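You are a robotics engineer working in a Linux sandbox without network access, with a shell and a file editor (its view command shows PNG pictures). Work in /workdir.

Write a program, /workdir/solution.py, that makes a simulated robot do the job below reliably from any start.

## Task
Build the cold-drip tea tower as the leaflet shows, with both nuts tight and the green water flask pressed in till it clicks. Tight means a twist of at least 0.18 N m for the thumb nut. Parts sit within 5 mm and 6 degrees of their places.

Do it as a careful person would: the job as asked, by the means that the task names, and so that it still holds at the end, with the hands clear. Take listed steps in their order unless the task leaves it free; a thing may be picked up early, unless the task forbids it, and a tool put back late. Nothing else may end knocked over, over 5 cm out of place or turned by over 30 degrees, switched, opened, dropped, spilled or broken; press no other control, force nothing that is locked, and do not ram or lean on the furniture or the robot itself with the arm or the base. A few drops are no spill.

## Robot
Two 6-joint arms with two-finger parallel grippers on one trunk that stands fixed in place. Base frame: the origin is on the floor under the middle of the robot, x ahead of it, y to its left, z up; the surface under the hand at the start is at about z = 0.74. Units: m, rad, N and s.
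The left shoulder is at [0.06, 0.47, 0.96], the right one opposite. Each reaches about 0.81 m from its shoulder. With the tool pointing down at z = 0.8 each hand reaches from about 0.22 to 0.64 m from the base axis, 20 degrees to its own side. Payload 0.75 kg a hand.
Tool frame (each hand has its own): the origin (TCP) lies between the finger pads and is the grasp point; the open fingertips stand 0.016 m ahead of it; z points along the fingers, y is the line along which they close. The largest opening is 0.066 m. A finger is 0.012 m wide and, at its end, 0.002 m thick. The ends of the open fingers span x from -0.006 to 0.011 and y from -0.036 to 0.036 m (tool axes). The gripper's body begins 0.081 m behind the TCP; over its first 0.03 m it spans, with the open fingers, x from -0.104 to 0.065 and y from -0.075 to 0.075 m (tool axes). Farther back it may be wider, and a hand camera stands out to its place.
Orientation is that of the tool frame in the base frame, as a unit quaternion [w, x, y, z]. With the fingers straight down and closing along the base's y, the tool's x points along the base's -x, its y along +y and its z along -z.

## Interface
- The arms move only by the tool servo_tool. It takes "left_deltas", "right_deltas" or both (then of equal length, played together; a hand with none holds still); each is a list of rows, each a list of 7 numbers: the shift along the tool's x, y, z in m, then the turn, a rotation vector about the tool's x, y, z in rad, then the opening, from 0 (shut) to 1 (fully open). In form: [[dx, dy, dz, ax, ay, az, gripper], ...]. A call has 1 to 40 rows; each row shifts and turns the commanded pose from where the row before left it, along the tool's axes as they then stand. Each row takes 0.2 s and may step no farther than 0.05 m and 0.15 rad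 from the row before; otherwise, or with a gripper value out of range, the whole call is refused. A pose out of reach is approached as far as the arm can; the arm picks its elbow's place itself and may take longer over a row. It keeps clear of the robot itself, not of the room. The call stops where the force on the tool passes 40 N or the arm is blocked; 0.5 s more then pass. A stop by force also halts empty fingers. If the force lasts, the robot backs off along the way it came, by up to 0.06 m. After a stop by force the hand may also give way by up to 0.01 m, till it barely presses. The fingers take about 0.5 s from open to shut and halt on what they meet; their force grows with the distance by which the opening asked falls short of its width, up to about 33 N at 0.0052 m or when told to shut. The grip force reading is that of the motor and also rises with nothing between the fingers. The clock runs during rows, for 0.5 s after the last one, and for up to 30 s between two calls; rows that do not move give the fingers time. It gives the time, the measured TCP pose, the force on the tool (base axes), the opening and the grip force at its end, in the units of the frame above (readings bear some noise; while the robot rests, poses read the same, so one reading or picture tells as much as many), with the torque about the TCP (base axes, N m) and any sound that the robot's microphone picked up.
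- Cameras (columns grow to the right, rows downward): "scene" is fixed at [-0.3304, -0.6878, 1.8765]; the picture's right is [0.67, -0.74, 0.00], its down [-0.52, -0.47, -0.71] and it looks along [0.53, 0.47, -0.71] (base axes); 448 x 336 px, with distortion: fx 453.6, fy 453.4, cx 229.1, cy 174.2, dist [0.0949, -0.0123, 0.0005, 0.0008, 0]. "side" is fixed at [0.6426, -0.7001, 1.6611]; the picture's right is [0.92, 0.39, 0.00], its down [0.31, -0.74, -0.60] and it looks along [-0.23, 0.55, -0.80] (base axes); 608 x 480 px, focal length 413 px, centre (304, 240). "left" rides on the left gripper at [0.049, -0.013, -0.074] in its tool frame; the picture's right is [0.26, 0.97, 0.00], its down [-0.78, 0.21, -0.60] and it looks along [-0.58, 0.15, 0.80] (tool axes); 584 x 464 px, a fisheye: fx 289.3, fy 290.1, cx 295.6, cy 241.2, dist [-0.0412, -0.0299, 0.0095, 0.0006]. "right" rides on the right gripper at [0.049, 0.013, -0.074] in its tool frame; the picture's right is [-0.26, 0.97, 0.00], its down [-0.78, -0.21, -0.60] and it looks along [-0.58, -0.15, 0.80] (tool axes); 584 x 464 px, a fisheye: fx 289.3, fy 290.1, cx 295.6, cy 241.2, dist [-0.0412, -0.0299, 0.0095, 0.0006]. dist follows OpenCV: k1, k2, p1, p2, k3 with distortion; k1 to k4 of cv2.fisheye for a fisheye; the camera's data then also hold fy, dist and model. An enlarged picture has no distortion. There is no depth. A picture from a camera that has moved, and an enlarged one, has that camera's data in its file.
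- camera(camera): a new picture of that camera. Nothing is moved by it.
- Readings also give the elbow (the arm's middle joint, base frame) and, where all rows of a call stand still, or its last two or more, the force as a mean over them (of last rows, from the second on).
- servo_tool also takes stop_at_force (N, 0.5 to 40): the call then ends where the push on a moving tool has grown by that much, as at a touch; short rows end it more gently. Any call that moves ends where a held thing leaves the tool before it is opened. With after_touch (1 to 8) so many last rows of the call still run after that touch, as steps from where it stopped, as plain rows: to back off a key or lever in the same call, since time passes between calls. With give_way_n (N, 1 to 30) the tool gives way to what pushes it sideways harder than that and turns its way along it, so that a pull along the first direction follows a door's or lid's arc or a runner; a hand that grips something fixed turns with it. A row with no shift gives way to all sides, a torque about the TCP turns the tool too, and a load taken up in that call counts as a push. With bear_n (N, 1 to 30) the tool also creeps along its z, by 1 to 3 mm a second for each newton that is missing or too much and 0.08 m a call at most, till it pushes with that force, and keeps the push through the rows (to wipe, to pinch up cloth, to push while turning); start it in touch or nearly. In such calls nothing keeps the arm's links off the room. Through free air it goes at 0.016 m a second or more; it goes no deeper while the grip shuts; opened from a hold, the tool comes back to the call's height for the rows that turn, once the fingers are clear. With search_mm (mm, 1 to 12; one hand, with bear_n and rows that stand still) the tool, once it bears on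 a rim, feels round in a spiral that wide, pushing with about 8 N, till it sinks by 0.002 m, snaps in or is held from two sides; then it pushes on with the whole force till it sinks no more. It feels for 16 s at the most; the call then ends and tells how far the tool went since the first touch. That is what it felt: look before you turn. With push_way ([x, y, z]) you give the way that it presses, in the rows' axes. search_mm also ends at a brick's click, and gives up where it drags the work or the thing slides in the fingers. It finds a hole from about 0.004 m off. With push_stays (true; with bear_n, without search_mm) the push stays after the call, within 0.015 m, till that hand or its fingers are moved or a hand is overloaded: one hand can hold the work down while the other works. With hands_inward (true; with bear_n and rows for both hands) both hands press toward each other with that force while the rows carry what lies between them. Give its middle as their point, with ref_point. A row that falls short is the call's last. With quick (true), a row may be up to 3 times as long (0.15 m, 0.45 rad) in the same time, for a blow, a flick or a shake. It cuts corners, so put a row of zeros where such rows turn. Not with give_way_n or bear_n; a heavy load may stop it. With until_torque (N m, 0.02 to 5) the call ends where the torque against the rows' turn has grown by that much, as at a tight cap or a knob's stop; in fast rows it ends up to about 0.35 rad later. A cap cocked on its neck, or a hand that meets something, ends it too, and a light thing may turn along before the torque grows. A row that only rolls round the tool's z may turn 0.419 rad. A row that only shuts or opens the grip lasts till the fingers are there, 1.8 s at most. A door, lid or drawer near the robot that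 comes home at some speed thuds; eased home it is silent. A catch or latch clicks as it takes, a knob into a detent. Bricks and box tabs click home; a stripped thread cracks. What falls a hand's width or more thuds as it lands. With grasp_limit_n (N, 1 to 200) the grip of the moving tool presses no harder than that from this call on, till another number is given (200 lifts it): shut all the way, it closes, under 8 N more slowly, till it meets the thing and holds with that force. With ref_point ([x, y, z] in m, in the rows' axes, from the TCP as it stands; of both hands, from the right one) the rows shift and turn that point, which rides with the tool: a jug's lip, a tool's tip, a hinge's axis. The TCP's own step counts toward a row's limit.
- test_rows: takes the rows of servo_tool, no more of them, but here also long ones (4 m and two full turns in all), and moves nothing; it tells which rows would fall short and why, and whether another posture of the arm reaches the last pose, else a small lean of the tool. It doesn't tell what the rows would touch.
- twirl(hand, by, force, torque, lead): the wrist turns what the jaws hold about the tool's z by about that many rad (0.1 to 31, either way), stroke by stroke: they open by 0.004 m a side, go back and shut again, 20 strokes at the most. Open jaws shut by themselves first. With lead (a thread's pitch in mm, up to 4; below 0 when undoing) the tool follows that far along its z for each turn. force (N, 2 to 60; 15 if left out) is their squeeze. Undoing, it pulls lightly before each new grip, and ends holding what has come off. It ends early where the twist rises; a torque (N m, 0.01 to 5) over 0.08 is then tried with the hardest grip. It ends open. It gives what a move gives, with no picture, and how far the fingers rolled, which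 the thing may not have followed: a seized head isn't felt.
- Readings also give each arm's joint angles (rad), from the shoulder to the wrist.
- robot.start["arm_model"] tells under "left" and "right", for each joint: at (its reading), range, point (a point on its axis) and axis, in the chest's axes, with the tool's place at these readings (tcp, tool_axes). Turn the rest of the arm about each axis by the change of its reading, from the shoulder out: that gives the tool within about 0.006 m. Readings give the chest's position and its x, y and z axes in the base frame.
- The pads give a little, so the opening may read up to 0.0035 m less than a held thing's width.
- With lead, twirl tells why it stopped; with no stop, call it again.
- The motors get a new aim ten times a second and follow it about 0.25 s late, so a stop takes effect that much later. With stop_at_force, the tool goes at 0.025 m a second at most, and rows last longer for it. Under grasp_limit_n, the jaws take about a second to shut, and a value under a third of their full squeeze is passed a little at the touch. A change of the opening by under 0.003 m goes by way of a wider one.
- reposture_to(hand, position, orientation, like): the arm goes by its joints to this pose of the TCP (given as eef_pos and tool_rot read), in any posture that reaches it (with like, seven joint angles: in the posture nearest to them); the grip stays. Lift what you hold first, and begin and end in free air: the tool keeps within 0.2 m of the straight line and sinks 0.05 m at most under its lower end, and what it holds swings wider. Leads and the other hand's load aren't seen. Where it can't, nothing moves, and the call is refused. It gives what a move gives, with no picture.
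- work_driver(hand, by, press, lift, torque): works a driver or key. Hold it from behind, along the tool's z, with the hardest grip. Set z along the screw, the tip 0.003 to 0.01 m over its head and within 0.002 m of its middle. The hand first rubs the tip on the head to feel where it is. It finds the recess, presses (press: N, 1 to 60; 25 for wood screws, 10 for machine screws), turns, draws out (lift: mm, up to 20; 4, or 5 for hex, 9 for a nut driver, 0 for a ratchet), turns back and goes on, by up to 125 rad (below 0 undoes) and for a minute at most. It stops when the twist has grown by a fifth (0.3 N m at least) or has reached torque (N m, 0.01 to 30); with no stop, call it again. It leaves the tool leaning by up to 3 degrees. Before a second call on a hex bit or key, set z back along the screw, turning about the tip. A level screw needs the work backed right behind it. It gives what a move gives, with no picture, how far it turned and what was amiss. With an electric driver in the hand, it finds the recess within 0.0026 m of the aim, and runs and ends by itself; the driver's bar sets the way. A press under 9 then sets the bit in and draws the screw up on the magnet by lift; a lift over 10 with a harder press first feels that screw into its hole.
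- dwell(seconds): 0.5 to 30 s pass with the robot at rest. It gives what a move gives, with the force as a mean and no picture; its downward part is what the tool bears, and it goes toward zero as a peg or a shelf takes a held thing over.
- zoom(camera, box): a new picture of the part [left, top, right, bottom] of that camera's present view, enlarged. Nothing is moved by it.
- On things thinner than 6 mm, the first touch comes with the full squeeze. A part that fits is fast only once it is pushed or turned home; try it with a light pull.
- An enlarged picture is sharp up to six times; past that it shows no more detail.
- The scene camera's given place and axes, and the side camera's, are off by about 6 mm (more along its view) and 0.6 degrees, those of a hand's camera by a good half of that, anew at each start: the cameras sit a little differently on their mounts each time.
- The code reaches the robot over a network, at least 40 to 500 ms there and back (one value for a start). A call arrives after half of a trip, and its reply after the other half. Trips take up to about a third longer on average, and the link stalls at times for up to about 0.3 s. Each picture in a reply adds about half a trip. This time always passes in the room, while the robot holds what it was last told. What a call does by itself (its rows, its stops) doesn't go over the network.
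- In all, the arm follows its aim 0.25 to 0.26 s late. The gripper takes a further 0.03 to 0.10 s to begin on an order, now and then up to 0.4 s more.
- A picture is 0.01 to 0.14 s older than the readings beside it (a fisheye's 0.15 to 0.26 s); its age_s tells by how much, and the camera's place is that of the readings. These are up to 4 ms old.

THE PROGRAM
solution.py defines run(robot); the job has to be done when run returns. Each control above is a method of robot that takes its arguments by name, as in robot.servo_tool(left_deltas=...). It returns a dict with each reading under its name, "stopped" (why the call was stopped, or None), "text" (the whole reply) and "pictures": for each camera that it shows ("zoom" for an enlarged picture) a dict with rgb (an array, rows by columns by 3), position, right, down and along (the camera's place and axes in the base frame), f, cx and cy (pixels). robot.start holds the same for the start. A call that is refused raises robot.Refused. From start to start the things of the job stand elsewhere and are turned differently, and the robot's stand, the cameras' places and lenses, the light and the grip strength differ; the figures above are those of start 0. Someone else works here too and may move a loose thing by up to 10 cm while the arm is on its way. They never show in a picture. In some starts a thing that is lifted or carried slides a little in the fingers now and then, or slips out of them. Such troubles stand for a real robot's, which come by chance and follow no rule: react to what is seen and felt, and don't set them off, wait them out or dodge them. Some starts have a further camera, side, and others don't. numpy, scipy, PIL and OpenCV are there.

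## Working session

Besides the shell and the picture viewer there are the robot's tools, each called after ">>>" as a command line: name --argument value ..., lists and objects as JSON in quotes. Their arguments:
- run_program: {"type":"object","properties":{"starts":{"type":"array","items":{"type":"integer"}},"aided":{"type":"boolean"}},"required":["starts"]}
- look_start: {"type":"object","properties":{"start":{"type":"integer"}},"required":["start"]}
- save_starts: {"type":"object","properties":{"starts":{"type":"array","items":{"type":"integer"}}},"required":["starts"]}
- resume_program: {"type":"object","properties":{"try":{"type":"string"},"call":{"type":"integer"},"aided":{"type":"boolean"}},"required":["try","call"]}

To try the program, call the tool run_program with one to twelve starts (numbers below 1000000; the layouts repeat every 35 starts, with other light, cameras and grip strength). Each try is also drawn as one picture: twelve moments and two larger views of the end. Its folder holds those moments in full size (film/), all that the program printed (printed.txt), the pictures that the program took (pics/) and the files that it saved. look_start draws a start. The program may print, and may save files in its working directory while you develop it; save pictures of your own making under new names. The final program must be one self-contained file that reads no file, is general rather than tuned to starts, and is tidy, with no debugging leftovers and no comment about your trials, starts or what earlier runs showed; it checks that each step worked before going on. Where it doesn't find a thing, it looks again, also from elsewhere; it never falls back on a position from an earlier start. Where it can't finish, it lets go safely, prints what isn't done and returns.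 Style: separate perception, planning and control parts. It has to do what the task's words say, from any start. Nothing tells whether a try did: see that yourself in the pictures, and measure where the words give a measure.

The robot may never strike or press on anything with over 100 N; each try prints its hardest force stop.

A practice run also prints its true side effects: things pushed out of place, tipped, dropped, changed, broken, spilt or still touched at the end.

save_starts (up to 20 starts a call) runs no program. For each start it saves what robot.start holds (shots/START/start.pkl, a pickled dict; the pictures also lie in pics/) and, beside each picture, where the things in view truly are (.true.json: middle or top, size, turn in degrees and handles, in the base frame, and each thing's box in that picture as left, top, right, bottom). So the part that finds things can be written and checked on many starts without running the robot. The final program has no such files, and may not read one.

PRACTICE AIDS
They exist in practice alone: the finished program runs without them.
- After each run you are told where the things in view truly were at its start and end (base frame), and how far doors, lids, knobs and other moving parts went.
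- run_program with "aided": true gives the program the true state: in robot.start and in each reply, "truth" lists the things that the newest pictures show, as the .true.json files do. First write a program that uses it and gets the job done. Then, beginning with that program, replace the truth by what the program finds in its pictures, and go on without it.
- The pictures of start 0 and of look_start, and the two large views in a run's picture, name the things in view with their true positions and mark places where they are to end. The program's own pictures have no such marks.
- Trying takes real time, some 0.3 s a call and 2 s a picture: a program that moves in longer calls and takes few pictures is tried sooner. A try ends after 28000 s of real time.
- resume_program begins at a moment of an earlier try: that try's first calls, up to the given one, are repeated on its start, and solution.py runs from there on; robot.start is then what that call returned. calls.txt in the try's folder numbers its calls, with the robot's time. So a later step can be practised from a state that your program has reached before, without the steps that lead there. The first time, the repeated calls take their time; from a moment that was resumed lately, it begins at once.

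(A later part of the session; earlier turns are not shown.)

```bash
cd /workdir && ls -la . src dev runs && cat p dev/build.sh && cat src/10_geometry.py src/15_shapes.py
```

```text
.:
total 40
drwxr-xr-x  8 agent agent 4096 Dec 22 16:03 .
drwxr-xr-x 22 root  root  4096 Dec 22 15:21 ..
drwxr-xr-x  3 agent agent 4096 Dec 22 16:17 dev
-rwxr-xr-x  1 agent agent  147 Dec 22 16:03 p
drwxr-xr-x  2 agent agent 4096 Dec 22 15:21 pics
drwxr-xr-x 15 agent agent 4096 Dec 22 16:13 runs
drwxr-xr-x 22 agent agent 4096 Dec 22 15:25 shots
-rw-r--r--  1 agent agent 1059 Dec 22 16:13 solution.py
drwxr-xr-x  2 agent agent 4096 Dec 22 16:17 src
drwxr-xr-x  3 agent agent 4096 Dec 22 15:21 start0

dev:
total 252324
drwxr-xr-x 3 agent agent      4096 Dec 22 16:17 .
drwxr-xr-x 8 agent agent      4096 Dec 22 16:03 ..
-rw-r--r-- 1 agent agent     42896 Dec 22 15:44 X_004_start0.npy
-rw-r--r-- 1 agent agent     39800 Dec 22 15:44 X_004_start16.npy
-rw-r--r-- 1 agent agent     39512 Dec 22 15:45 X_004_start6.npy
drwxr-xr-x 2 agent agent      4096 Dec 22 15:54 __pycache__
-rw-r--r-- 1 agent agent      4791 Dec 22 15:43 ba0.py
-rw-r--r-- 1 agent agent    371498 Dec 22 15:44 ba_004_start0.pkl
-rw-r--r-- 1 agent agent    371421 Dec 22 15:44 ba_004_start16.pkl
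-rw-r--r-- 1 agent agent    372554 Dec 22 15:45 ba_004_start6.pkl
-rw-r--r-- 1 agent agent        44 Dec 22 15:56 build.sh
-rw-r--r-- 1 agent agent      2027 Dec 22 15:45 fit0.py
-rw-r--r-- 1 agent agent      1883 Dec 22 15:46 fit1.py
-rw-r--r-- 1 agent agent       750 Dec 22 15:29 kin0.py
-rw-r--r-- 1 agent agent      2106 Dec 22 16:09 lay.py
-rw-r--r-- 1 agent agent      5123 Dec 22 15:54 lib0.py
-rw-r--r-- 1 agent agent       903 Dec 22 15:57 load5.py
-rw-r--r-- 1 agent agent      4830 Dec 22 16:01 meas.py
-rw-r--r-- 1 agent agent      1649 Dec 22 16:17 offline.py
-rw-r--r-- 1 agent agent      1006 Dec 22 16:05 old.py
-rw-r--r-- 1 agent agent  69660637 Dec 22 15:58 set12.pkl
-rw-r--r-- 1 agent agent  84391803 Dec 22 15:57 set17.pkl
-rw-r--r-- 1 agent agent 102908504 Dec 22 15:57 set18.pkl
-rw-r--r-- 1 agent agent     79650 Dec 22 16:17 sol.py
-rw-r--r-- 1 agent agent      1250 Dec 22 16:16 util.py
-rw-r--r-- 1 agent agent      1510 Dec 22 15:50 zc.py

runs:
total 60
drwxr-xr-x 15 agent agent 4096 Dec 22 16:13 .
drwxr-xr-x  8 agent agent 4096 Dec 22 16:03 ..
drwxr-xr-x  4 agent agent 4096 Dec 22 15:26 002_start0
drwxr-xr-x  4 agent agent 4096 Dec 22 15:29 003_start0
drwxr-xr-x  4 agent agent 4096 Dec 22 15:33 004_start0
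drwxr-xr-x  4 agent agent 4096 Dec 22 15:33 004_start16
drwxr-xr-x  4 agent agent 4096 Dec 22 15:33 004_start6
drwxr-xr-x  4 agent agent 4096 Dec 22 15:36 005_start18
drwxr-xr-x  4 agent agent 4096 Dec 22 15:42 006_start12
drwxr-xr-x  4 agent agent 4096 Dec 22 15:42 006_start17
drwxr-xr-x  4 agent agent 4096 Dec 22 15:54 007_start2
drwxr-xr-x  4 agent agent 4096 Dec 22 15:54 007_start6
drwxr-xr-x  4 agent agent 4096 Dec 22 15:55 008_start6
drwxr-xr-x  4 agent agent 4096 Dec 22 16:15 009_start0
drwxr-xr-x  4 agent agent 4096 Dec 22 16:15 009_start6

src:
total 100
drwxr-xr-x 2 agent agent  4096 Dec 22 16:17 .
drwxr-xr-x 8 agent agent  4096 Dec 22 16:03 ..
-rw-r--r-- 1 agent agent  8117 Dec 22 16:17 10_geometry.py
-rw-r--r-- 1 agent agent 11391 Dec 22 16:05 15_shapes.py
-rw-r--r-- 1 agent agent  5741 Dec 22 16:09 20_parts.py
-rw-r--r-- 1 agent agent 10769 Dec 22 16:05 30_camera.py
-rw-r--r-- 1 agent agent 14046 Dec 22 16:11 35_edges.py
-rw-r--r-- 1 agent agent  4723 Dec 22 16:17 40_scene.py
-rw-r--r-- 1 agent agent 16136 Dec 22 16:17 50_plan.py
-rw-r--r-- 1 agent agent  8727 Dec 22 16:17 60_control.py
#!/bin/sh
rm -f /tmp/a.png; sh /workdir/dev/build.sh
OMP_NUM_THREADS=1 OPENBLAS_NUM_THREADS=1 PYTHONPATH=$PYTHONPATH:/workdir/dev exec python "$@"
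cd /workdir; cat src/[1-8]*.py > dev/sol.py
"""Builds the cold-drip tea tower with two arms.

Geometry    rigid motions, the arms' kinematics and the shapes of the parts
Perception  self-calibration of the arms; finding and measuring parts in pictures
Planning    grasps, placements and collision-free paths
Control     accurate motion of the soft arms
Job         the leaflet's steps, each one checked before the next
"""
import functools
import itertools
from typing import NamedTuple

import cv2
import numpy as np
import scipy.sparse as sparse
from scipy.linalg import block_diag
from scipy.sparse.csgraph import connected_components, dijkstra
from scipy.spatial import ConvexHull, KDTree
from scipy.spatial.distance import cdist
from scipy.spatial.transform import Rotation

# ======================================================================================
# Geometry: rigid motions
# ======================================================================================

MM = 1e-3
TABLE_Z = 0.74
UP = np.array([0.0, 0.0, 1.0])


def turn(vector):
    """Rotation matrix of a rotation vector."""
    return cv2.Rodrigues(np.array(vector, float))[0]


def turn_of(matrix):
    """Rotation vector of a rotation matrix."""
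    return Rotation.from_matrix(matrix).as_rotvec()


def about_x(angle):
    c, s = np.cos(angle), np.sin(angle)
    return np.array([[1, 0, 0], [0, c, -s], [0, s, c]])


def about_y(angle):
    c, s = np.cos(angle), np.sin(angle)
    return np.array([[c, 0, s], [0, 1, 0], [-s, 0, c]])


def about_z(angle):
    c, s = np.cos(angle), np.sin(angle)
    return np.array([[c, -s, 0], [s, c, 0], [0, 0, 1]])


def pose(position=(0, 0, 0), rotation=None):
    result = np.eye(4)
    result[:3, 3] = position
    if rotation is not None:
        result[:3, :3] = rotation
    return result


def inverse(frame):
    return pose(-frame[:3, :3].T @ frame[:3, 3], frame[:3, :3].T)


def carry(frame, points):
    """Points given in `frame`, expressed in its parent frame."""
    return np.asarray(points) @ frame[:3, :3].T + frame[:3, 3]


def within(frame, points):
    """Points given in the parent frame, expressed in `frame`."""
    return (np.asarray(points) - frame[:3, 3]) @ frame[:3, :3]


def nudged(frame, twist):
    """`frame` shifted by twist[:3] and turned about its origin by twist[3:] (parent axes)."""
    return pose(frame[:3, 3] + twist[:3], turn(twist[3:]) @ frame[:3, :3])


def difference(frame, reference):
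    """The twist that nudges `reference` into `frame`."""
    return np.r_[frame[:3, 3] - reference[:3, 3], turn_of(frame[:3, :3] @ reference[:3, :3].T)]


def raised(frame, height):
    return pose(UP * height) @ frame


def length(vectors):
    return np.linalg.norm(vectors, axis=-1)


def unit(vectors):
    return vectors / (length(vectors)[..., None] + 1e-12)


def wrap(angle, period=2 * np.pi):
    return (angle + period / 2) % period - period / 2


def heading(vector):
    return np.arctan2(vector[..., 1], vector[..., 0])


# ======================================================================================
# Geometry: the arms
# ======================================================================================

SIDES = {"left": 1, "right": -1}
UPPER_ARM = np.array([0.05955, 0.0, 0.3])
FOREARM = 0.3
HAND_LENGTH = 0.1998
JOINT_LOW = np.array([-3.054, -1.815, 0.035, -3.054, -1.833, -3.054])
JOINT_HIGH = np.array([3.054, 1.222, 3.107, 3.054, 2.199, 3.054])
FULL_GAP = 0.066


def aimed(azimuth, tilt, roll=0.0):
    """The tool's axes when it points down and then tilts toward an azimuth."""
    return about_z(azimuth) @ about_y(np.pi - tilt) @ about_z(roll)


class Chain:
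    """One arm's kinematics: as its motors tell it, and as it truly is.

    `errors` holds the shift (3) and turn (3) of the shoulder, the zero errors of joints
    2 to 6 (5) and the shift (3) and turn (3) of the camera on its mount.
    """

    ERROR_SPREAD = np.array([0.01] * 3 + [0.012] * 5 + [0.05] * 3 + [0.004] * 3 + [0.005] * 3)

    def __init__(self, side, shoulder, mount):
        self.side = side
        self.shoulder = np.array(shoulder, float)
        self.mount = mount
        self.errors = np.zeros(len(self.ERROR_SPREAD))

    def links(self, q):
        """A point on each joint's axis, the axes and the tool pose, by the motors."""
        waist = about_z(q[0])
        upper = waist @ about_y(q[1])
        fore = upper @ about_y(q[2])
        roll = fore @ about_z(q[3])
        tool = roll @ about_y(q[4]) @ about_z(q[5])
        elbow = self.shoulder + upper @ UPPER_ARM
        wrist = elbow + fore[:, 2] * FOREARM
        points = np.array([self.shoulder, self.shoulder, elbow, wrist, wrist, wrist])
        axes = np.array([UP, upper[:, 1], fore[:, 1], fore[:, 2], roll[:, 1], tool[:, 2]])
        return points, axes, pose(wrist + tool[:, 2] * HAND_LENGTH, tool)

    def motor_pose(self, q):
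        return self.links(q)[2]

    def motor_joints(self, tool, flipped=False):
        """Joint angles (elbow up) for tool poses by the motors; NaN where out of reach."""
        wrist = tool[..., :3, 3] - HAND_LENGTH * tool[..., :3, 2] - self.shoulder
        span, upper = length(wrist), length(UPPER_ARM)
        span = np.where((0.05 < span) & (span < upper + FOREARM), span, np.nan)
        crook = np.arctan2(UPPER_ARM[0], UPPER_ARM[2])
        waist = heading(wrist)
        lean = (np.arctan2(length(wrist[..., :2]), wrist[..., 2]) - crook
                - np.arccos((upper ** 2 + span ** 2 - FOREARM ** 2) / (2 * upper * span)))
        bend = crook + np.arccos((span ** 2 - upper ** 2 - FOREARM ** 2) / (2 * upper * FOREARM))
        level = (tool[..., 0, :3] + 1j * tool[..., 1, :3]) * np.exp(-1j * waist)[..., None]
        plane = (level.real + 1j * tool[..., 2, :3]) * np.exp(1j * (lean + bend))[..., None]
        s = -1 if flipped else 1
        return np.stack([waist, lean, bend, np.arctan2(s * level.imag[..., 2], s * plane.real[..., 2]),
                         s * np.arccos(np.clip(plane.imag[..., 2], -1, 1)),
                         np.arctan2(s * plane.imag[..., 1], -s * plane.imag[..., 0])], -1)

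    def jacobian(self, q, point=(0, 0, 0)):
        """Twist of a point of the tool for each joint's turn."""
        points, axes, tool = self.links(q)
        return np.vstack([np.cross(axes, carry(tool, point) - points).T, axes.T])

    def base(self):
        rotation = turn(self.errors[3:6])
        return pose(self.shoulder + self.errors[:3] - rotation @ self.shoulder, rotation)

    def zero_errors(self):
        return np.r_[0, self.errors[6:11]]

    def tool(self, q):
        """Where the tool truly is at these readings."""
        return self.base() @ self.motor_pose(q + self.zero_errors())

    def limbs(self, q):
        """The true frames of the forearm and the upper arm, with z along them."""
        points, axes, _ = self.links(q + self.zero_errors())
        ways = unit(points[2:4] - points[1:3])
        return [self.base() @ pose(start, np.c_[np.cross(axes[1], way), axes[1], way])
                for start, way in zip(points[2:0:-1], ways[::-1])]

    def joints(self, tool, flipped=False):
        """The readings at which the tool truly has these poses; NaN where out of reach."""
        return self.motor_joints(inverse(self.base()) @ tool, flipped) - self.zero_errors()

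    def eye(self):
        """The camera's true pose in the tool frame."""
        return nudged(self.mount, self.errors[11:])

    def camera(self, q):
        return self.tool(q) @ self.eye()

    def camera_jacobian(self, q):
        """Twist of the camera for a change of each of the errors."""
        points, axes, tool = self.links(q + self.zero_errors())
        base = self.base()
        tool = base @ tool
        points = carry(base, np.vstack([[self.shoulder] * 3, points[1:]]))
        axes = np.vstack([np.eye(3), axes[1:] @ base[:3, :3].T])
        result = np.zeros((6, len(self.errors)))
        result[:3, :3] = np.eye(3)
        result[:3, 3:11] = np.cross(axes, (tool @ self.eye())[:3, 3] - points).T
        result[3:, 3:11] = axes.T
        result[:3, 11:14] = result[3:, 14:17] = tool[:3, :3]
        return result


# ======================================================================================
# Geometry: solids (dimensions are given in mm and kept in m)
# ======================================================================================

def circle(radius, height, step, centre=(0, 0)):
    """Points and tangents round a level circle."""
    angle = np.linspace(0, 2 * np.pi, max(12, int(2 * np.pi * radius / step)), endpoint=False)
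    c, s, zero = np.cos(angle), np.sin(angle), np.zeros(len(angle))
    return np.c_[centre[0] + radius * c, centre[1] + radius * s, zero + height], np.c_[-s, c, zero]


def stretch(start, end, step):
    """Points and tangents along a straight line."""
    start, way = np.asarray(start, float), np.subtract(end, start)
    count = max(1, round(length(way) / step))
    return start + (np.arange(count)[:, None] + 0.5) / count * way, np.tile(unit(way), (count, 1))


def joined(lines):
    return tuple(np.vstack(part) for part in zip(*lines))


def thinned(points, step):
    """A subset of the points about `step` apart; earlier points are preferred."""
    tree, wanted, chosen = KDTree(points), np.ones(len(points), bool), []
    while wanted.any():
        chosen.append(wanted.argmax())
        wanted[tree.query_ball_point(points[chosen[-1]], 0.8 * step)] = False
    return points[chosen]


class Lathe:
    """A solid of revolution about z; its profile is a closed chain of (radius, height)."""

    CELL, BORDER = 0.25 * MM, 12 * MM

    def __init__(self, *profile):
        self.profile = np.array(profile, float) * MM
        self.low = np.array([0, self.profile[:, 1].min() - self.BORDER])
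        cells = np.ceil((self.profile.max(0) + self.BORDER - self.low) / self.CELL).astype(int)
        whole = np.where(self.profile[:, :1] > 0, self.profile, self.profile - [0.1, 0])
        inside = np.zeros(cells[::-1], np.uint8)
        cv2.fillPoly(inside, [np.rint((whole - self.low) / self.CELL).astype(np.int32)], 1)
        self.field = self.CELL * (cv2.distanceTransform(1 - inside, cv2.DIST_L2, 0) + inside
                                  - cv2.distanceTransform(inside, cv2.DIST_L2, 0)).T

    def distance(self, points):
        at = (np.stack([np.hypot(points[..., 0], points[..., 1]), points[..., 2]], -1)
              - self.low) / self.CELL
        near = np.clip(at, 0, np.array(self.field.shape) - 1)
        cell = np.rint(near).astype(int)
        return self.field[cell[..., 0], cell[..., 1]] + length(at - near) * self.CELL

    def edges(self, eye, step):
        """Creases and outlines as seen from `eye`, hidden ones too."""
        lines = []
        for before, (r, z), after in zip(np.roll(self.profile, 1, 0), self.profile,
                                         np.roll(self.profile, -1, 0)):
            if r > 3 * MM and unit((r, z) - before) @ unit(after - (r, z)) < 0.85:
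                lines.append(circle(r, z, step))
            if abs(after[1] - z) > 1.5 * MM and min(r, after[0]) > 0:
                cosine = (r + (after[0] - r) * (eye[2] - z) / (after[1] - z)) / length(eye[:2])
                for side in (1, -1) if abs(cosine) < 0.95 else ():
                    way = about_z(heading(eye) + side * np.arccos(cosine))[:, 0]
                    lines.append(stretch(way * r + UP * z, way * after[0] + UP * after[1], step))
        return joined(lines)

    def skin(self, step):
        rings = [self.profile] + [stretch(a, b, step)[0] for a, b in
                                  itertools.pairwise(self.profile) if length(a - b) > step]
        return np.vstack([circle(r, z, step)[0] for r, z in np.vstack(rings)])


class Ball:
    def __init__(self, radius):
        self.radius = radius * MM
        self.centre = UP * self.radius

    def distance(self, points):
        return length(points - self.centre) - self.radius

    def edges(self, eye, step):
        way, inset = unit(eye - self.centre), self.radius ** 2 / length(eye - self.centre)
        axes = about_z(heading(way)) @ about_y(np.arccos(way[2]))
        points, tangents = circle(np.sqrt(max(self.radius ** 2 - inset ** 2, 0)), inset, step)
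        return points @ axes.T + self.centre, tangents @ axes.T

    def skin(self, step):
        return np.vstack([circle(self.radius * np.sin(a), self.radius * (1 - np.cos(a)), step)[0]
                          for a in np.linspace(0, np.pi, 7)])


class Prism:
    """An upright prism on a rounded rectangle (or circle), with bevelled ends."""

    def __init__(self, size, heights, corner=0.0, x=0.0, bevel=0.0):
        self.half = np.array(size, float) * MM / 2
        self.heights = np.array(heights, float) * MM
        self.corner, self.bevel = corner * MM, bevel * MM
        self.centre = np.array([x * MM, 0])

    def distance(self, points):
        over = np.abs(points[..., :2] - self.centre) - self.half + self.corner
        flat = length(np.maximum(over, 0)) + np.minimum(over.max(-1), 0) - self.corner
        high = np.abs(points[..., 2] - self.heights.mean()) - np.ptp(self.heights) / 2
        flat, high = flat + self.bevel, high + self.bevel
        return (np.hypot(np.maximum(flat, 0), np.maximum(high, 0))
                + np.minimum(np.maximum(flat, high), 0) - self.bevel)

    def corners(self):
        return self.centre + (self.half - self.corner) * [[1, 1], [-1, 1], [-1, -1], [1, -1]]

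    def rim(self, height, step):
        lines, corners = [], self.corners()
        for k, (here, ahead) in enumerate(zip(corners, np.roll(corners, -1, 0))):
            if self.corner > 2 * MM:
                points, tangents = circle(self.corner, height, step, here)
                quarter = np.arange(len(points)) * 4 // len(points) == k
                lines.append((points[quarter], tangents[quarter]))
            if length(ahead - here) > MM:
                out = about_z((k + 1) * np.pi / 2)[:2, 0] * self.corner
                lines.append(stretch([*here + out, height], [*ahead + out, height], step))
        return joined(lines)

    def edges(self, eye, step):
        lines = []
        for height, end in zip(self.heights, (-UP, UP)):
            points, tangents = self.rim(height, step)
            diagonal = np.cross(tangents, UP) + end
            graze = unit(np.cross(tangents, eye - points))
            graze *= np.sign((graze * diagonal).sum(1))[:, None]
            outline = (graze * diagonal).sum(1, keepdims=True) > 1
            lines.append((points + self.bevel * (np.where(outline, graze, unit(diagonal)) - diagonal),
                          tangents))
        for corner, signs in zip(self.corners(), ([1, 1], [-1, 1], [-1, -1], [1, -1])):
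            graze = unit(eye[:2] - corner)[::-1] * [1, -1]
            graze *= np.sign(graze @ signs)
            if graze @ signs > 1 or self.corner <= 2 * MM:
                at = corner + self.corner * (graze if graze @ signs > 1 else unit(np.array(signs)))
                lines.append(stretch([*at, self.heights[0]], [*at, self.heights[1]], step))
        return joined(lines)

    def skin(self, step):
        levels = np.linspace(*self.heights, 2 + int(np.ptp(self.heights) / step))
        return np.vstack([self.rim(z, step)[0] for z in levels])


def bore(diameter, heights, x=0.0):
    return Prism((diameter, diameter), heights, diameter / 2, x)


class Hull:
    """The convex hull of some corners."""

    def __init__(self, corners):
        self.corners = np.array(corners, float) * MM
        hull = ConvexHull(self.corners)
        self.faces = self.corners[hull.simplices]
        planes = np.unique(hull.equations.round(9), axis=0)
        self.normals, self.offsets = planes[:, :3], planes[:, 3]
        self.middle = (self.corners.min(0) + self.corners.max(0)) / 2
        self.reach = length(self.corners - self.middle).max()

    def distance(self, points):
        return (points @ self.normals.T + self.offsets).max(-1)

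    def hides(self, points, eye, margin):
        """For which points the line to the eye comes within `margin` of the hull."""
        outside = points @ self.normals.T + self.offsets - margin
        rate = (eye - points) @ self.normals.T + 1e-12
        crossing = -outside / rate
        return (np.where(rate < 0, crossing, 0).max(1, initial=0)
                < np.where(rate > 0, crossing, 1).min(1, initial=1))

    def skin(self, step):
        points = [self.corners]
        for a, b, c in self.faces:
            count = int(3 * max(length(b - a), length(c - a)) / step) + 1
            u, v = np.triu_indices(count + 1)
            points.append(a + np.outer(u, b - a) / count + np.outer(count - v, c - a) / count)
        return thinned(np.vstack(points), step)


def box(xs, ys, zs):
    return Hull(list(itertools.product(xs, ys, zs)))


class Placed:
    """A solid set at a pose."""

    def __init__(self, solid, frame):
        self.solid, self.frame = solid, frame

    @property
    def middle(self):
        return carry(self.frame, self.solid.middle)

    def distance(self, points):
        return self.solid.distance(within(self.frame, points))

    def hides(self, points, eye, margin):
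        return self.solid.hides(within(self.frame, points), within(self.frame, eye), margin)

    def edges(self, eye, step):
        points, tangents = self.solid.edges(within(self.frame, eye), step)
        return carry(self.frame, points), tangents @ self.frame[:3, :3].T

    def skin(self, step):
        return carry(self.frame, self.solid.skin(step))


class Shape:
    """Solids joined, less holes. Its origin is the middle of its foot, with z up."""

    def __init__(self, *solids, holes=()):
        self.solids, self.holes = solids, tuple(holes)
        self.skin = np.vstack([solid.skin(9 * MM) for solid in solids])
        self.middle = (self.skin.min(0) + self.skin.max(0)) / 2 * UP
        self.height = self.skin[:, 2].max()
        self.reach = length(self.skin - self.middle).max()

    def distance(self, points):
        return np.max([np.min([solid.distance(points) for solid in self.solids], 0)]
                      + [-hole.distance(points) for hole in self.holes], 0)

    def edges(self, eye, step):
        """Points and tangents of the edges that show from `eye`."""
        points, tangents = joined([solid.edges(eye, step) for solid in self.solids + self.holes])
        keep = np.abs(self.distance(points)) < 0.6 * MM
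        keep[keep] = ~self.hides(points[keep], eye, -0.2 * MM)
        return points[keep], tangents[keep]

    def hides(self, points, eye, margin):
        """For which points the line to the eye comes within `margin` of the shape."""
        way = unit(eye - points)
        ahead = ((self.middle - points) * way).sum(1)
        chord = (self.reach + 3 * MM) ** 2 - length(self.middle - points) ** 2 + ahead ** 2
        chord = np.sqrt(np.maximum(chord, 0))
        along = np.maximum(ahead - chord, 1.5 * MM)
        last = np.minimum(ahead + chord, length(eye - points))
        hidden = np.zeros(len(points), bool)
        live = np.flatnonzero(along < last)
        while len(live):
            ladder = along[live, None] + np.arange(8) * 1.2 * MM
            gap = self.distance(points[live, None] + way[live, None] * ladder[..., None]) - margin
            hidden[live] = gap.min(1) < 0
            along[live] = ladder[:, -1] + np.maximum(gap[:, -1], 1.2 * MM)
            live = live[~hidden[live] & (along[live] < last[live])]
        return hidden
```

```bash
cd /workdir && cat src/0*.py src/20_parts.py src/30_camera.py
```

```text
# ======================================================================================
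# Geometry: the robot's body
# ======================================================================================

FINGER = Hull([(x, y, z) for x, z, ys in (
    (-3, 16, (0, 2)), (9, 16, (0, 2)), (-21, -38, (5, 23)), (20, -38, (5, 23)),
    (-27, -58, (7, 27)), (23, -58, (7, 27)), (-21, -80, (8, 27)), (21, -80, (8, 27))) for y in ys])
FINGER_PIECES = (FINGER, box((15, 30), (6, 27), (-64, -44)))
HAND_PIECES = (
    box((-20, 20), (-76, 76), (-110, -80)),
    box((-34, 34), (-34, 34), (-225, -85)),
    Hull([(x, y, z) for x, z in ((-35, -110), (-88, -94), (-103, -100), (-113, -122), (-72, -144),
                                 (-35, -137)) for y in (-24, 24)]))
CAMERA_PIECE = Hull([(x, y, z) for x, z in ((30, -86), (58, -76), (66, -87), (53, -99), (30, -94))
                     for y in (-12, 12)])
ARM_PIECE = box((-30, 30), (-34, 34), (-30, 300))
PLATFORM = box((-400, 205), (-700, 700), (600, 835))


def finger_frames(gap):
    """The frames of the two fingers in the tool frame; one is the other's mirror image."""
    return [pose((0, side * gap / 2, 0), np.diag([1, side, 1])) for side in (1, -1)]


def hand_pieces(side, gap):
    """The hand's solids in the tool frame: the fingers first."""
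    return ([Placed(piece, frame) for piece in FINGER_PIECES for frame in finger_frames(gap)]
            + [Placed(piece, pose()) for piece in HAND_PIECES]
            + [Placed(CAMERA_PIECE, pose((0, -14 * MM * SIDES[side], 0)))])


def arm_pieces(chain, q, gap):
    """The solids of a hand, its forearm and its upper arm in the base frame."""
    tool = chain.tool(q)
    return ([Placed(piece.solid, tool @ piece.frame) for piece in hand_pieces(chain.side, gap)]
            + [Placed(ARM_PIECE, frame) for frame in chain.limbs(q)])


# ======================================================================================
# Geometry: the parts
# ======================================================================================

POST_OFFSET = 68
WOOD = (0.33, -0.3, -0.3)
BRASS = (0.22, -0.65, -0.25)


class Kind:
    """What is known of a kind of part beforehand.

    `tint` is its colour against the mat's, as the logarithms of red/green, blue/green and
    brightness. `period` is the least turn that leaves it the same: 0 if it is round.
    """

    def __init__(self, name, shape, tint, period=0.0, rest=None):
        self.name, self.shape, self.period = name, shape, period
        self.tint = np.array(tint)
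        self.rest = pose() if rest is None else rest


def square(width, heights, x=0.0, bevel=0.0):
    return Prism((width, width), heights, bevel, x, bevel)


def board(*holes):
    return Shape(Prism((180, 56), (0, 12), 8.5, bevel=1), holes=holes)


PLINTH = Kind("marble plinth", Shape(
    Prism((190, 110), (0, 30), 12, bevel=2),
    holes=[square(17, (7, 30), x) for x in (POST_OFFSET, -POST_OFFSET)] + [bore(64, (25, 30))]),
    (-0.04, -0.17, -0.05), np.pi)
POST = Kind("post", Shape(
    square(13, (0, 4)), square(16, (2, 24), bevel=0.5), square(22, (22, 133), bevel=0.5),
    square(16, (131, 251), bevel=0.5), Lathe((0, 249), (3.9, 249), (3.9, 276), (0, 277))),
    WOOD, np.pi / 2, pose((-0.1385, 0, 11 * MM), about_y(np.pi / 2)))
SQUARE_SHELF = Kind("square-holed shelf", board(
    *[square(17.4, (0, 12), x) for x in (POST_OFFSET, -POST_OFFSET)], bore(37.6, (0, 12))),
    WOOD, np.pi)
ROUND_SHELF = Kind("round-holed shelf", board(
    *[bore(10.2, (0, 12), x) for x in (POST_OFFSET, -POST_OFFSET)], bore(23.3, (0, 12))),
    WOOD, np.pi)
CARAFE = Kind("glass carafe", Shape(Lathe(
    (0, 0), (28.5, 0), (30.5, 2), (30.5, 52), (25, 66), (25, 85), (21.5, 85), (21.5, 66), (27, 52),
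    (27, 5), (0, 5))), (-0.04, -0.06, -0.15))
FUNNEL = Kind("china funnel", Shape(Lathe(
    (4, 0), (18, 0), (20, 8), (27, 8), (27, 20), (26, 20), (4, 5))), (0.11, -0.15, 0.25))
CHAMBER = Kind("leaf chamber", Shape(Lathe(
    (0, 0), (16.5, 0), (17.5, 10), (24, 10), (27, 16), (27, 75), (23.3, 75), (23.3, 18), (0, 14))),
    (0.43, -0.63, -0.4))
SIEVE = Kind("sieve", Shape(Lathe(
    (0, 0), (20.5, 0), (22, 2), (22, 48), (27, 48), (27, 57), (26, 58), (19, 58), (19, 48),
    (20.5, 46), (20.5, 2), (0, 2))), (0.08, -0.12, -0.05))
TEA_BALL = Kind("tea ball", Shape(Ball(13.5)), (0.03, -0.46, -0.25))
SPREADER = Kind("drip spreader", Shape(Lathe(
    (0, 0), (16.5, 0), (17.5, 6), (26, 6), (26, 17), (23, 17), (20, 9), (0, 8))), (-0.15, 0.2, -0.1))
NUT = Kind("thumb nut", Shape(Lathe(
    (4.2, 0), (13.7, 0), (13.7, 16), (6.9, 24), (0, 26), (0, 16), (4.2, 16))), BRASS)
DRIPPER = Kind("brass dripper", Shape(
    Lathe((0, 0), (10, 0), (10.5, 16), (22, 16), (22, 40), (17.4, 40), (16, 38), (16, 24), (0, 24)),
    Placed(Lathe((0, 20), (2.5, 20), (2.5, 28), (5.8, 28), (5.8, 33.6), (0, 33.6)),
           pose(UP * 25 * MM, about_x(np.pi / 2)))), BRASS, 2 * np.pi)
FLASK = Kind("green water flask", Shape(Lathe(
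    (0, 0), (15.5, 0), (15.5, 15), (30, 30), (30, 88), (26.5, 88), (26.5, 31), (3, 15), (0, 15))),
    (-0.39, -0.4, -0.25))
LID = Kind("walnut lid", Shape(
    Lathe((0, 0), (24, 0), (25, 8), (0, 8)), Prism((60, 60), (7, 13), 30, bevel=1),
    Prism((16, 16), (10, 27), 8, bevel=1.5)), WOOD)
DISH = Kind("tiny dish", Shape(Lathe(
    (0, 0), (18, 0), (27.5, 12), (25.5, 12), (17, 3), (0, 3))), (0.05, -0.17, 0.35))
STOCK = {PLINTH: 1, POST: 2, SQUARE_SHELF: 1, ROUND_SHELF: 1, CARAFE: 1, FUNNEL: 1, CHAMBER: 1,
         SIEVE: 1, TEA_BALL: 1, SPREADER: 1, NUT: 2, DRIPPER: 1, FLASK: 1, LID: 1, DISH: 1}


class Thing(Placed):
    """A part, and where it is believed to be."""

    def __init__(self, kind, frame):
        super().__init__(kind.shape, frame)
        self.kind = kind


# ======================================================================================
# Perception: pictures
# ======================================================================================

class View:
    """A picture of a hand's camera, with both arms' readings when it was taken."""

    def __init__(self, picture, own, other):
        self.rgb = picture["rgb"]
        self.focal = np.array([picture["f"], picture.get("fy", picture["f"])])
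        self.centre = np.array([picture["cx"], picture["cy"]]) - 0.5
        self.fisheye = picture["dist"] if picture.get("model") == "fisheye" else None
        self.chain, self.q, self.gap = own
        self.other = other
        self.size = np.array(self.rgb.shape[1::-1])
        self.tone = cv2.GaussianBlur(np.log(self.rgb + np.float32(25)), (0, 0), 0.7)
        self.update()

    def update(self):
        """Follows a change of the arm's calibration."""
        self.frame = self.chain.camera(self.q)

    @property
    def eye(self):
        return self.frame[:3, 3]

    def robot_pieces(self):
        """The solids of the robot that may be in the way."""
        return arm_pieces(self.chain, self.q, self.gap)[:4] + arm_pieces(*self.other)

    def _bent(self, angle):
        k, square = self.fisheye, angle * angle
        return angle * (1 + square * (k[0] + square * (k[1] + square * (k[2] + square * k[3]))))

    def pixels_of(self, local):
        """Pixels of points in the camera's frame."""
        if self.fisheye is None:
            flat = local[..., :2] / np.maximum(local[..., 2:], 1e-3)
        else:
            radius = length(local[..., :2])[..., None] + 1e-12
            angle = np.minimum(np.arctan2(radius, local[..., 2:]), 1.5)
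            flat = local[..., :2] * self._bent(angle) / radius
        return flat * self.focal + self.centre

    def project(self, points):
        return self.pixels_of(within(self.frame, points))

    def slopes(self, points):
        """Pixels of points, and their change (n, 2, 3) with the points' places."""
        pixels = self.project(points)
        return pixels, np.stack([(self.project(points + step) - pixels) / 1e-5
                                 for step in np.eye(3) * 1e-5], -1)

    def bearings(self, pixels):
        """Unit rays through pixels, in the camera's frame."""
        flat = (pixels - self.centre) / self.focal
        if self.fisheye is None:
            return unit(np.c_[flat, np.ones(len(flat))])
        table = np.linspace(0, 1.5, 600)
        angle = np.interp(length(flat), self._bent(table), table)
        return np.c_[unit(flat) * np.sin(angle)[:, None], np.cos(angle)]

    def shows(self, pixels, border=4):
        """Which pixels lie in the picture."""
        inside = ((pixels > border) & (pixels < self.size - 1 - border)).all(-1)
        if self.fisheye is not None:
            inside &= length(pixels - self.centre) < self.focal[0] - border
        return inside

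    def free_pixels(self, border):
        """A mask of the picture, less the robot and a border round it."""
        free = self.shows(np.dstack(np.meshgrid(*map(np.arange, self.size))), 0).astype(np.uint8)
        for piece in self.robot_pieces():
            corners = within(self.frame, carry(piece.frame, piece.solid.corners))
            local = np.linspace(corners[:, None], corners[None], 12).reshape(-1, 3)
            local = local[local[:, 2] > 0.3 * length(local)]
            if len(local) > 2:
                cv2.fillConvexPoly(free, cv2.convexHull(self.pixels_of(local).astype(np.int32)), 0)
        return cv2.erode(free, np.ones((2 * border + 1,) * 2, np.uint8))


# ======================================================================================
# Perception: self-calibration of the arms
# ======================================================================================

class Calibration:
    """Finds both arms' errors from what their cameras see of the still room."""

    def __init__(self, chains):
        self.chains = list(chains)
        self.width = len(Chain.ERROR_SPREAD)
        self.mean = np.zeros(self.width * len(self.chains))
        self.information = np.diag(np.tile(Chain.ERROR_SPREAD ** -2, len(self.chains)))

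    def values(self):
        return np.concatenate([chain.errors for chain in self.chains])

    def shift(self, step, views):
        for chain, part in zip(self.chains, step.reshape(-1, self.width)):
            chain.errors = chain.errors + part
        for view in views:
            view.update()

    def jacobian(self, view):
        """Twist of the view's camera for a change of each error of both arms."""
        result = np.zeros((6, len(self.mean)))
        first = self.chains.index(view.chain) * self.width
        result[:, first:first + self.width] = view.chain.camera_jacobian(view.q)
        return result

    def solve(self, views):
        """Calibrates; returns the least number of agreeing sightings that an arm has."""
        found = [self._features(view) for view in views]
        owner = np.concatenate([np.full(len(at), i) for i, (at, _) in enumerate(found)])
        rays = np.vstack([view.bearings(at) for view, (at, _) in zip(views, found)])
        pairs = self._matches([descriptors for _, descriptors in found])
        pairs = self._fit_pairs(views, owner, rays, pairs)
        seen = owner[self._fit_tracks(views, owner, rays, pairs)]
        return min(sum(views[i].chain is chain for i in seen) for chain in self.chains)

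    @staticmethod
    def _features(view):
        grey = (np.sqrt(cv2.cvtColor(view.rgb, cv2.COLOR_RGB2GRAY) / 255) * 255).astype(np.uint8)
        sift = cv2.SIFT_create(1200, 3, 0.012, 10, 1.3, enable_precise_upscale=True)
        keys, descriptors = sift.detectAndCompute(grey, view.free_pixels(16))
        if len(keys) < 2:
            return np.zeros((2, 2)), np.zeros((2, 128), np.float32)
        descriptors = np.sqrt(descriptors / (descriptors.sum(1, keepdims=True) + 1e-6))
        return np.array([key.pt for key in keys]), descriptors

    @staticmethod
    def _matches(descriptors):
        first = np.cumsum([0] + [len(d) for d in descriptors])
        pairs = []
        for i, j in itertools.combinations(range(len(descriptors)), 2):
            alike = descriptors[i] @ descriptors[j].T
            rows, best = np.arange(len(alike)), alike.argmax(1)
            top = alike[rows, best]
            mutual = alike.max(0)[best] == top
            alike[rows, best] = 0
            good = mutual & (1 - top < 0.6 * (1 - alike.max(1)))
            if good.sum() >= 15:
                pairs.append(np.c_[first[i] + rows[good], first[j] + best[good]])
        return np.vstack(pairs) if pairs else np.zeros((0, 2), int)

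    def _state(self, views):
        poses = np.array([view.frame for view in views])
        return poses[:, :3, 3], poses[:, :3, :3], np.array([self.jacobian(v) for v in views])

    def _fit_pairs(self, views, owner, rays, pairs):
        """Makes the two rays of each match meet; returns the matches for which they do."""
        i, j = owner[pairs.T]
        for tolerance in np.geomspace(0.1, 0.002, 22):
            places, axes, slopes = self._state(views)
            a, b = np.einsum("nij,nj->ni", axes[owner], rays)[pairs.T]
            line = places[j] - places[i]
            across_a, across_b, normal = np.cross(line, a), np.cross(line, b), np.cross(a, b)
            norm = np.hypot(length(across_a), length(across_b)) + 1e-3
            miss = (line * normal).sum(1) / norm
            by_line = normal - (miss / norm)[:, None] * (np.cross(a, across_a) + np.cross(b, across_b))
            rows = (np.einsum("nk,nkp->np", np.c_[-by_line, np.cross(across_b, a)], slopes[i])
                    + np.einsum("nk,nkp->np", np.c_[by_line, np.cross(b, across_a)], slopes[j]))
            rows /= norm[:, None]
            weighted = rows.T / (tolerance ** 2 + miss ** 2) / 4
            pull = weighted @ miss + self.information @ (self.values() - self.mean)
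            self.shift(-np.linalg.solve(weighted @ rows + self.information, pull), views)
        return pairs[np.abs(miss) < 0.004]

    def _fit_tracks(self, views, owner, rays, pairs):
        """Bundle adjustment; returns the features that agree with the result."""
        graph = sparse.coo_matrix((np.ones(len(pairs)), pairs.T), (len(rays),) * 2)
        label = connected_components(graph, directed=False)[1]
        used = np.flatnonzero(np.bincount(label)[label] >= 3)
        if len(used) < 30:
            return used
        track = np.unique(label[used], return_inverse=True)[1]
        gather = sparse.csr_matrix((np.ones(len(used)), (track, np.arange(len(used)))))
        owner, rays = owner[used], rays[used]

        def by_track(terms):
            return (gather @ terms.reshape(len(used), -1)).reshape(-1, *terms.shape[1:])

        places, axes, _ = self._state(views)
        ray = np.einsum("nij,nj->ni", axes[owner], rays)
        across = np.eye(3) * 1.000001 - ray[:, :, None] * ray[:, None]
        points = np.linalg.solve(by_track(across), by_track(across @ places[owner, :, None]))[..., 0]
        for tolerance in np.r_[np.geomspace(0.006, 0.0015, 8), [0.0015] * 4]:
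            places, axes, slopes = self._state(views)
            sight = points[track] - places[owner]
            way = unit(sight)
            miss = way - np.einsum("nij,nj->ni", axes[owner], rays)
            weight = (length(sight) > 0.08) / (0.003 * (1 + (length(miss) / tolerance) ** 2 / 2))
            by_point = (np.eye(3) - way[:, :, None] * way[:, None]) / length(sight)[:, None, None]
            by_camera = np.concatenate([-by_point, np.cross(np.eye(3), way[:, None])], 2)
            by_error = weight[:, None, None] * by_camera @ slopes[owner]
            by_point, weighted = weight[:, None, None] * by_point, weight[:, None] * miss
            spread = np.linalg.inv(by_track(by_point @ by_point) + np.eye(3))
            coupling = by_track(by_point @ by_error)
            point_pull = by_track(by_point @ weighted[..., None])
            flat, reduced = by_error.reshape(-1, len(self.mean)), spread @ coupling
            information = (self.information + flat.T @ flat
                           - np.einsum("nip,niq->pq", coupling, reduced))
            pull = (self.information @ (self.values() - self.mean) + flat.T @ weighted.ravel()
                    - np.einsum("nip,ni->p", reduced, point_pull[..., 0]))
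            step = -np.linalg.solve(information, pull)
            points -= (spread @ point_pull)[..., 0] + reduced @ step
            self.shift(step, views)
        self.mean, self.information = self.values(), information
        agree = length(miss) < 0.004
        self.landmarks = points[by_track(agree * 1.0) >= 4]
        return used[agree]

cat: 'src/0*.py': No such file or directory
```

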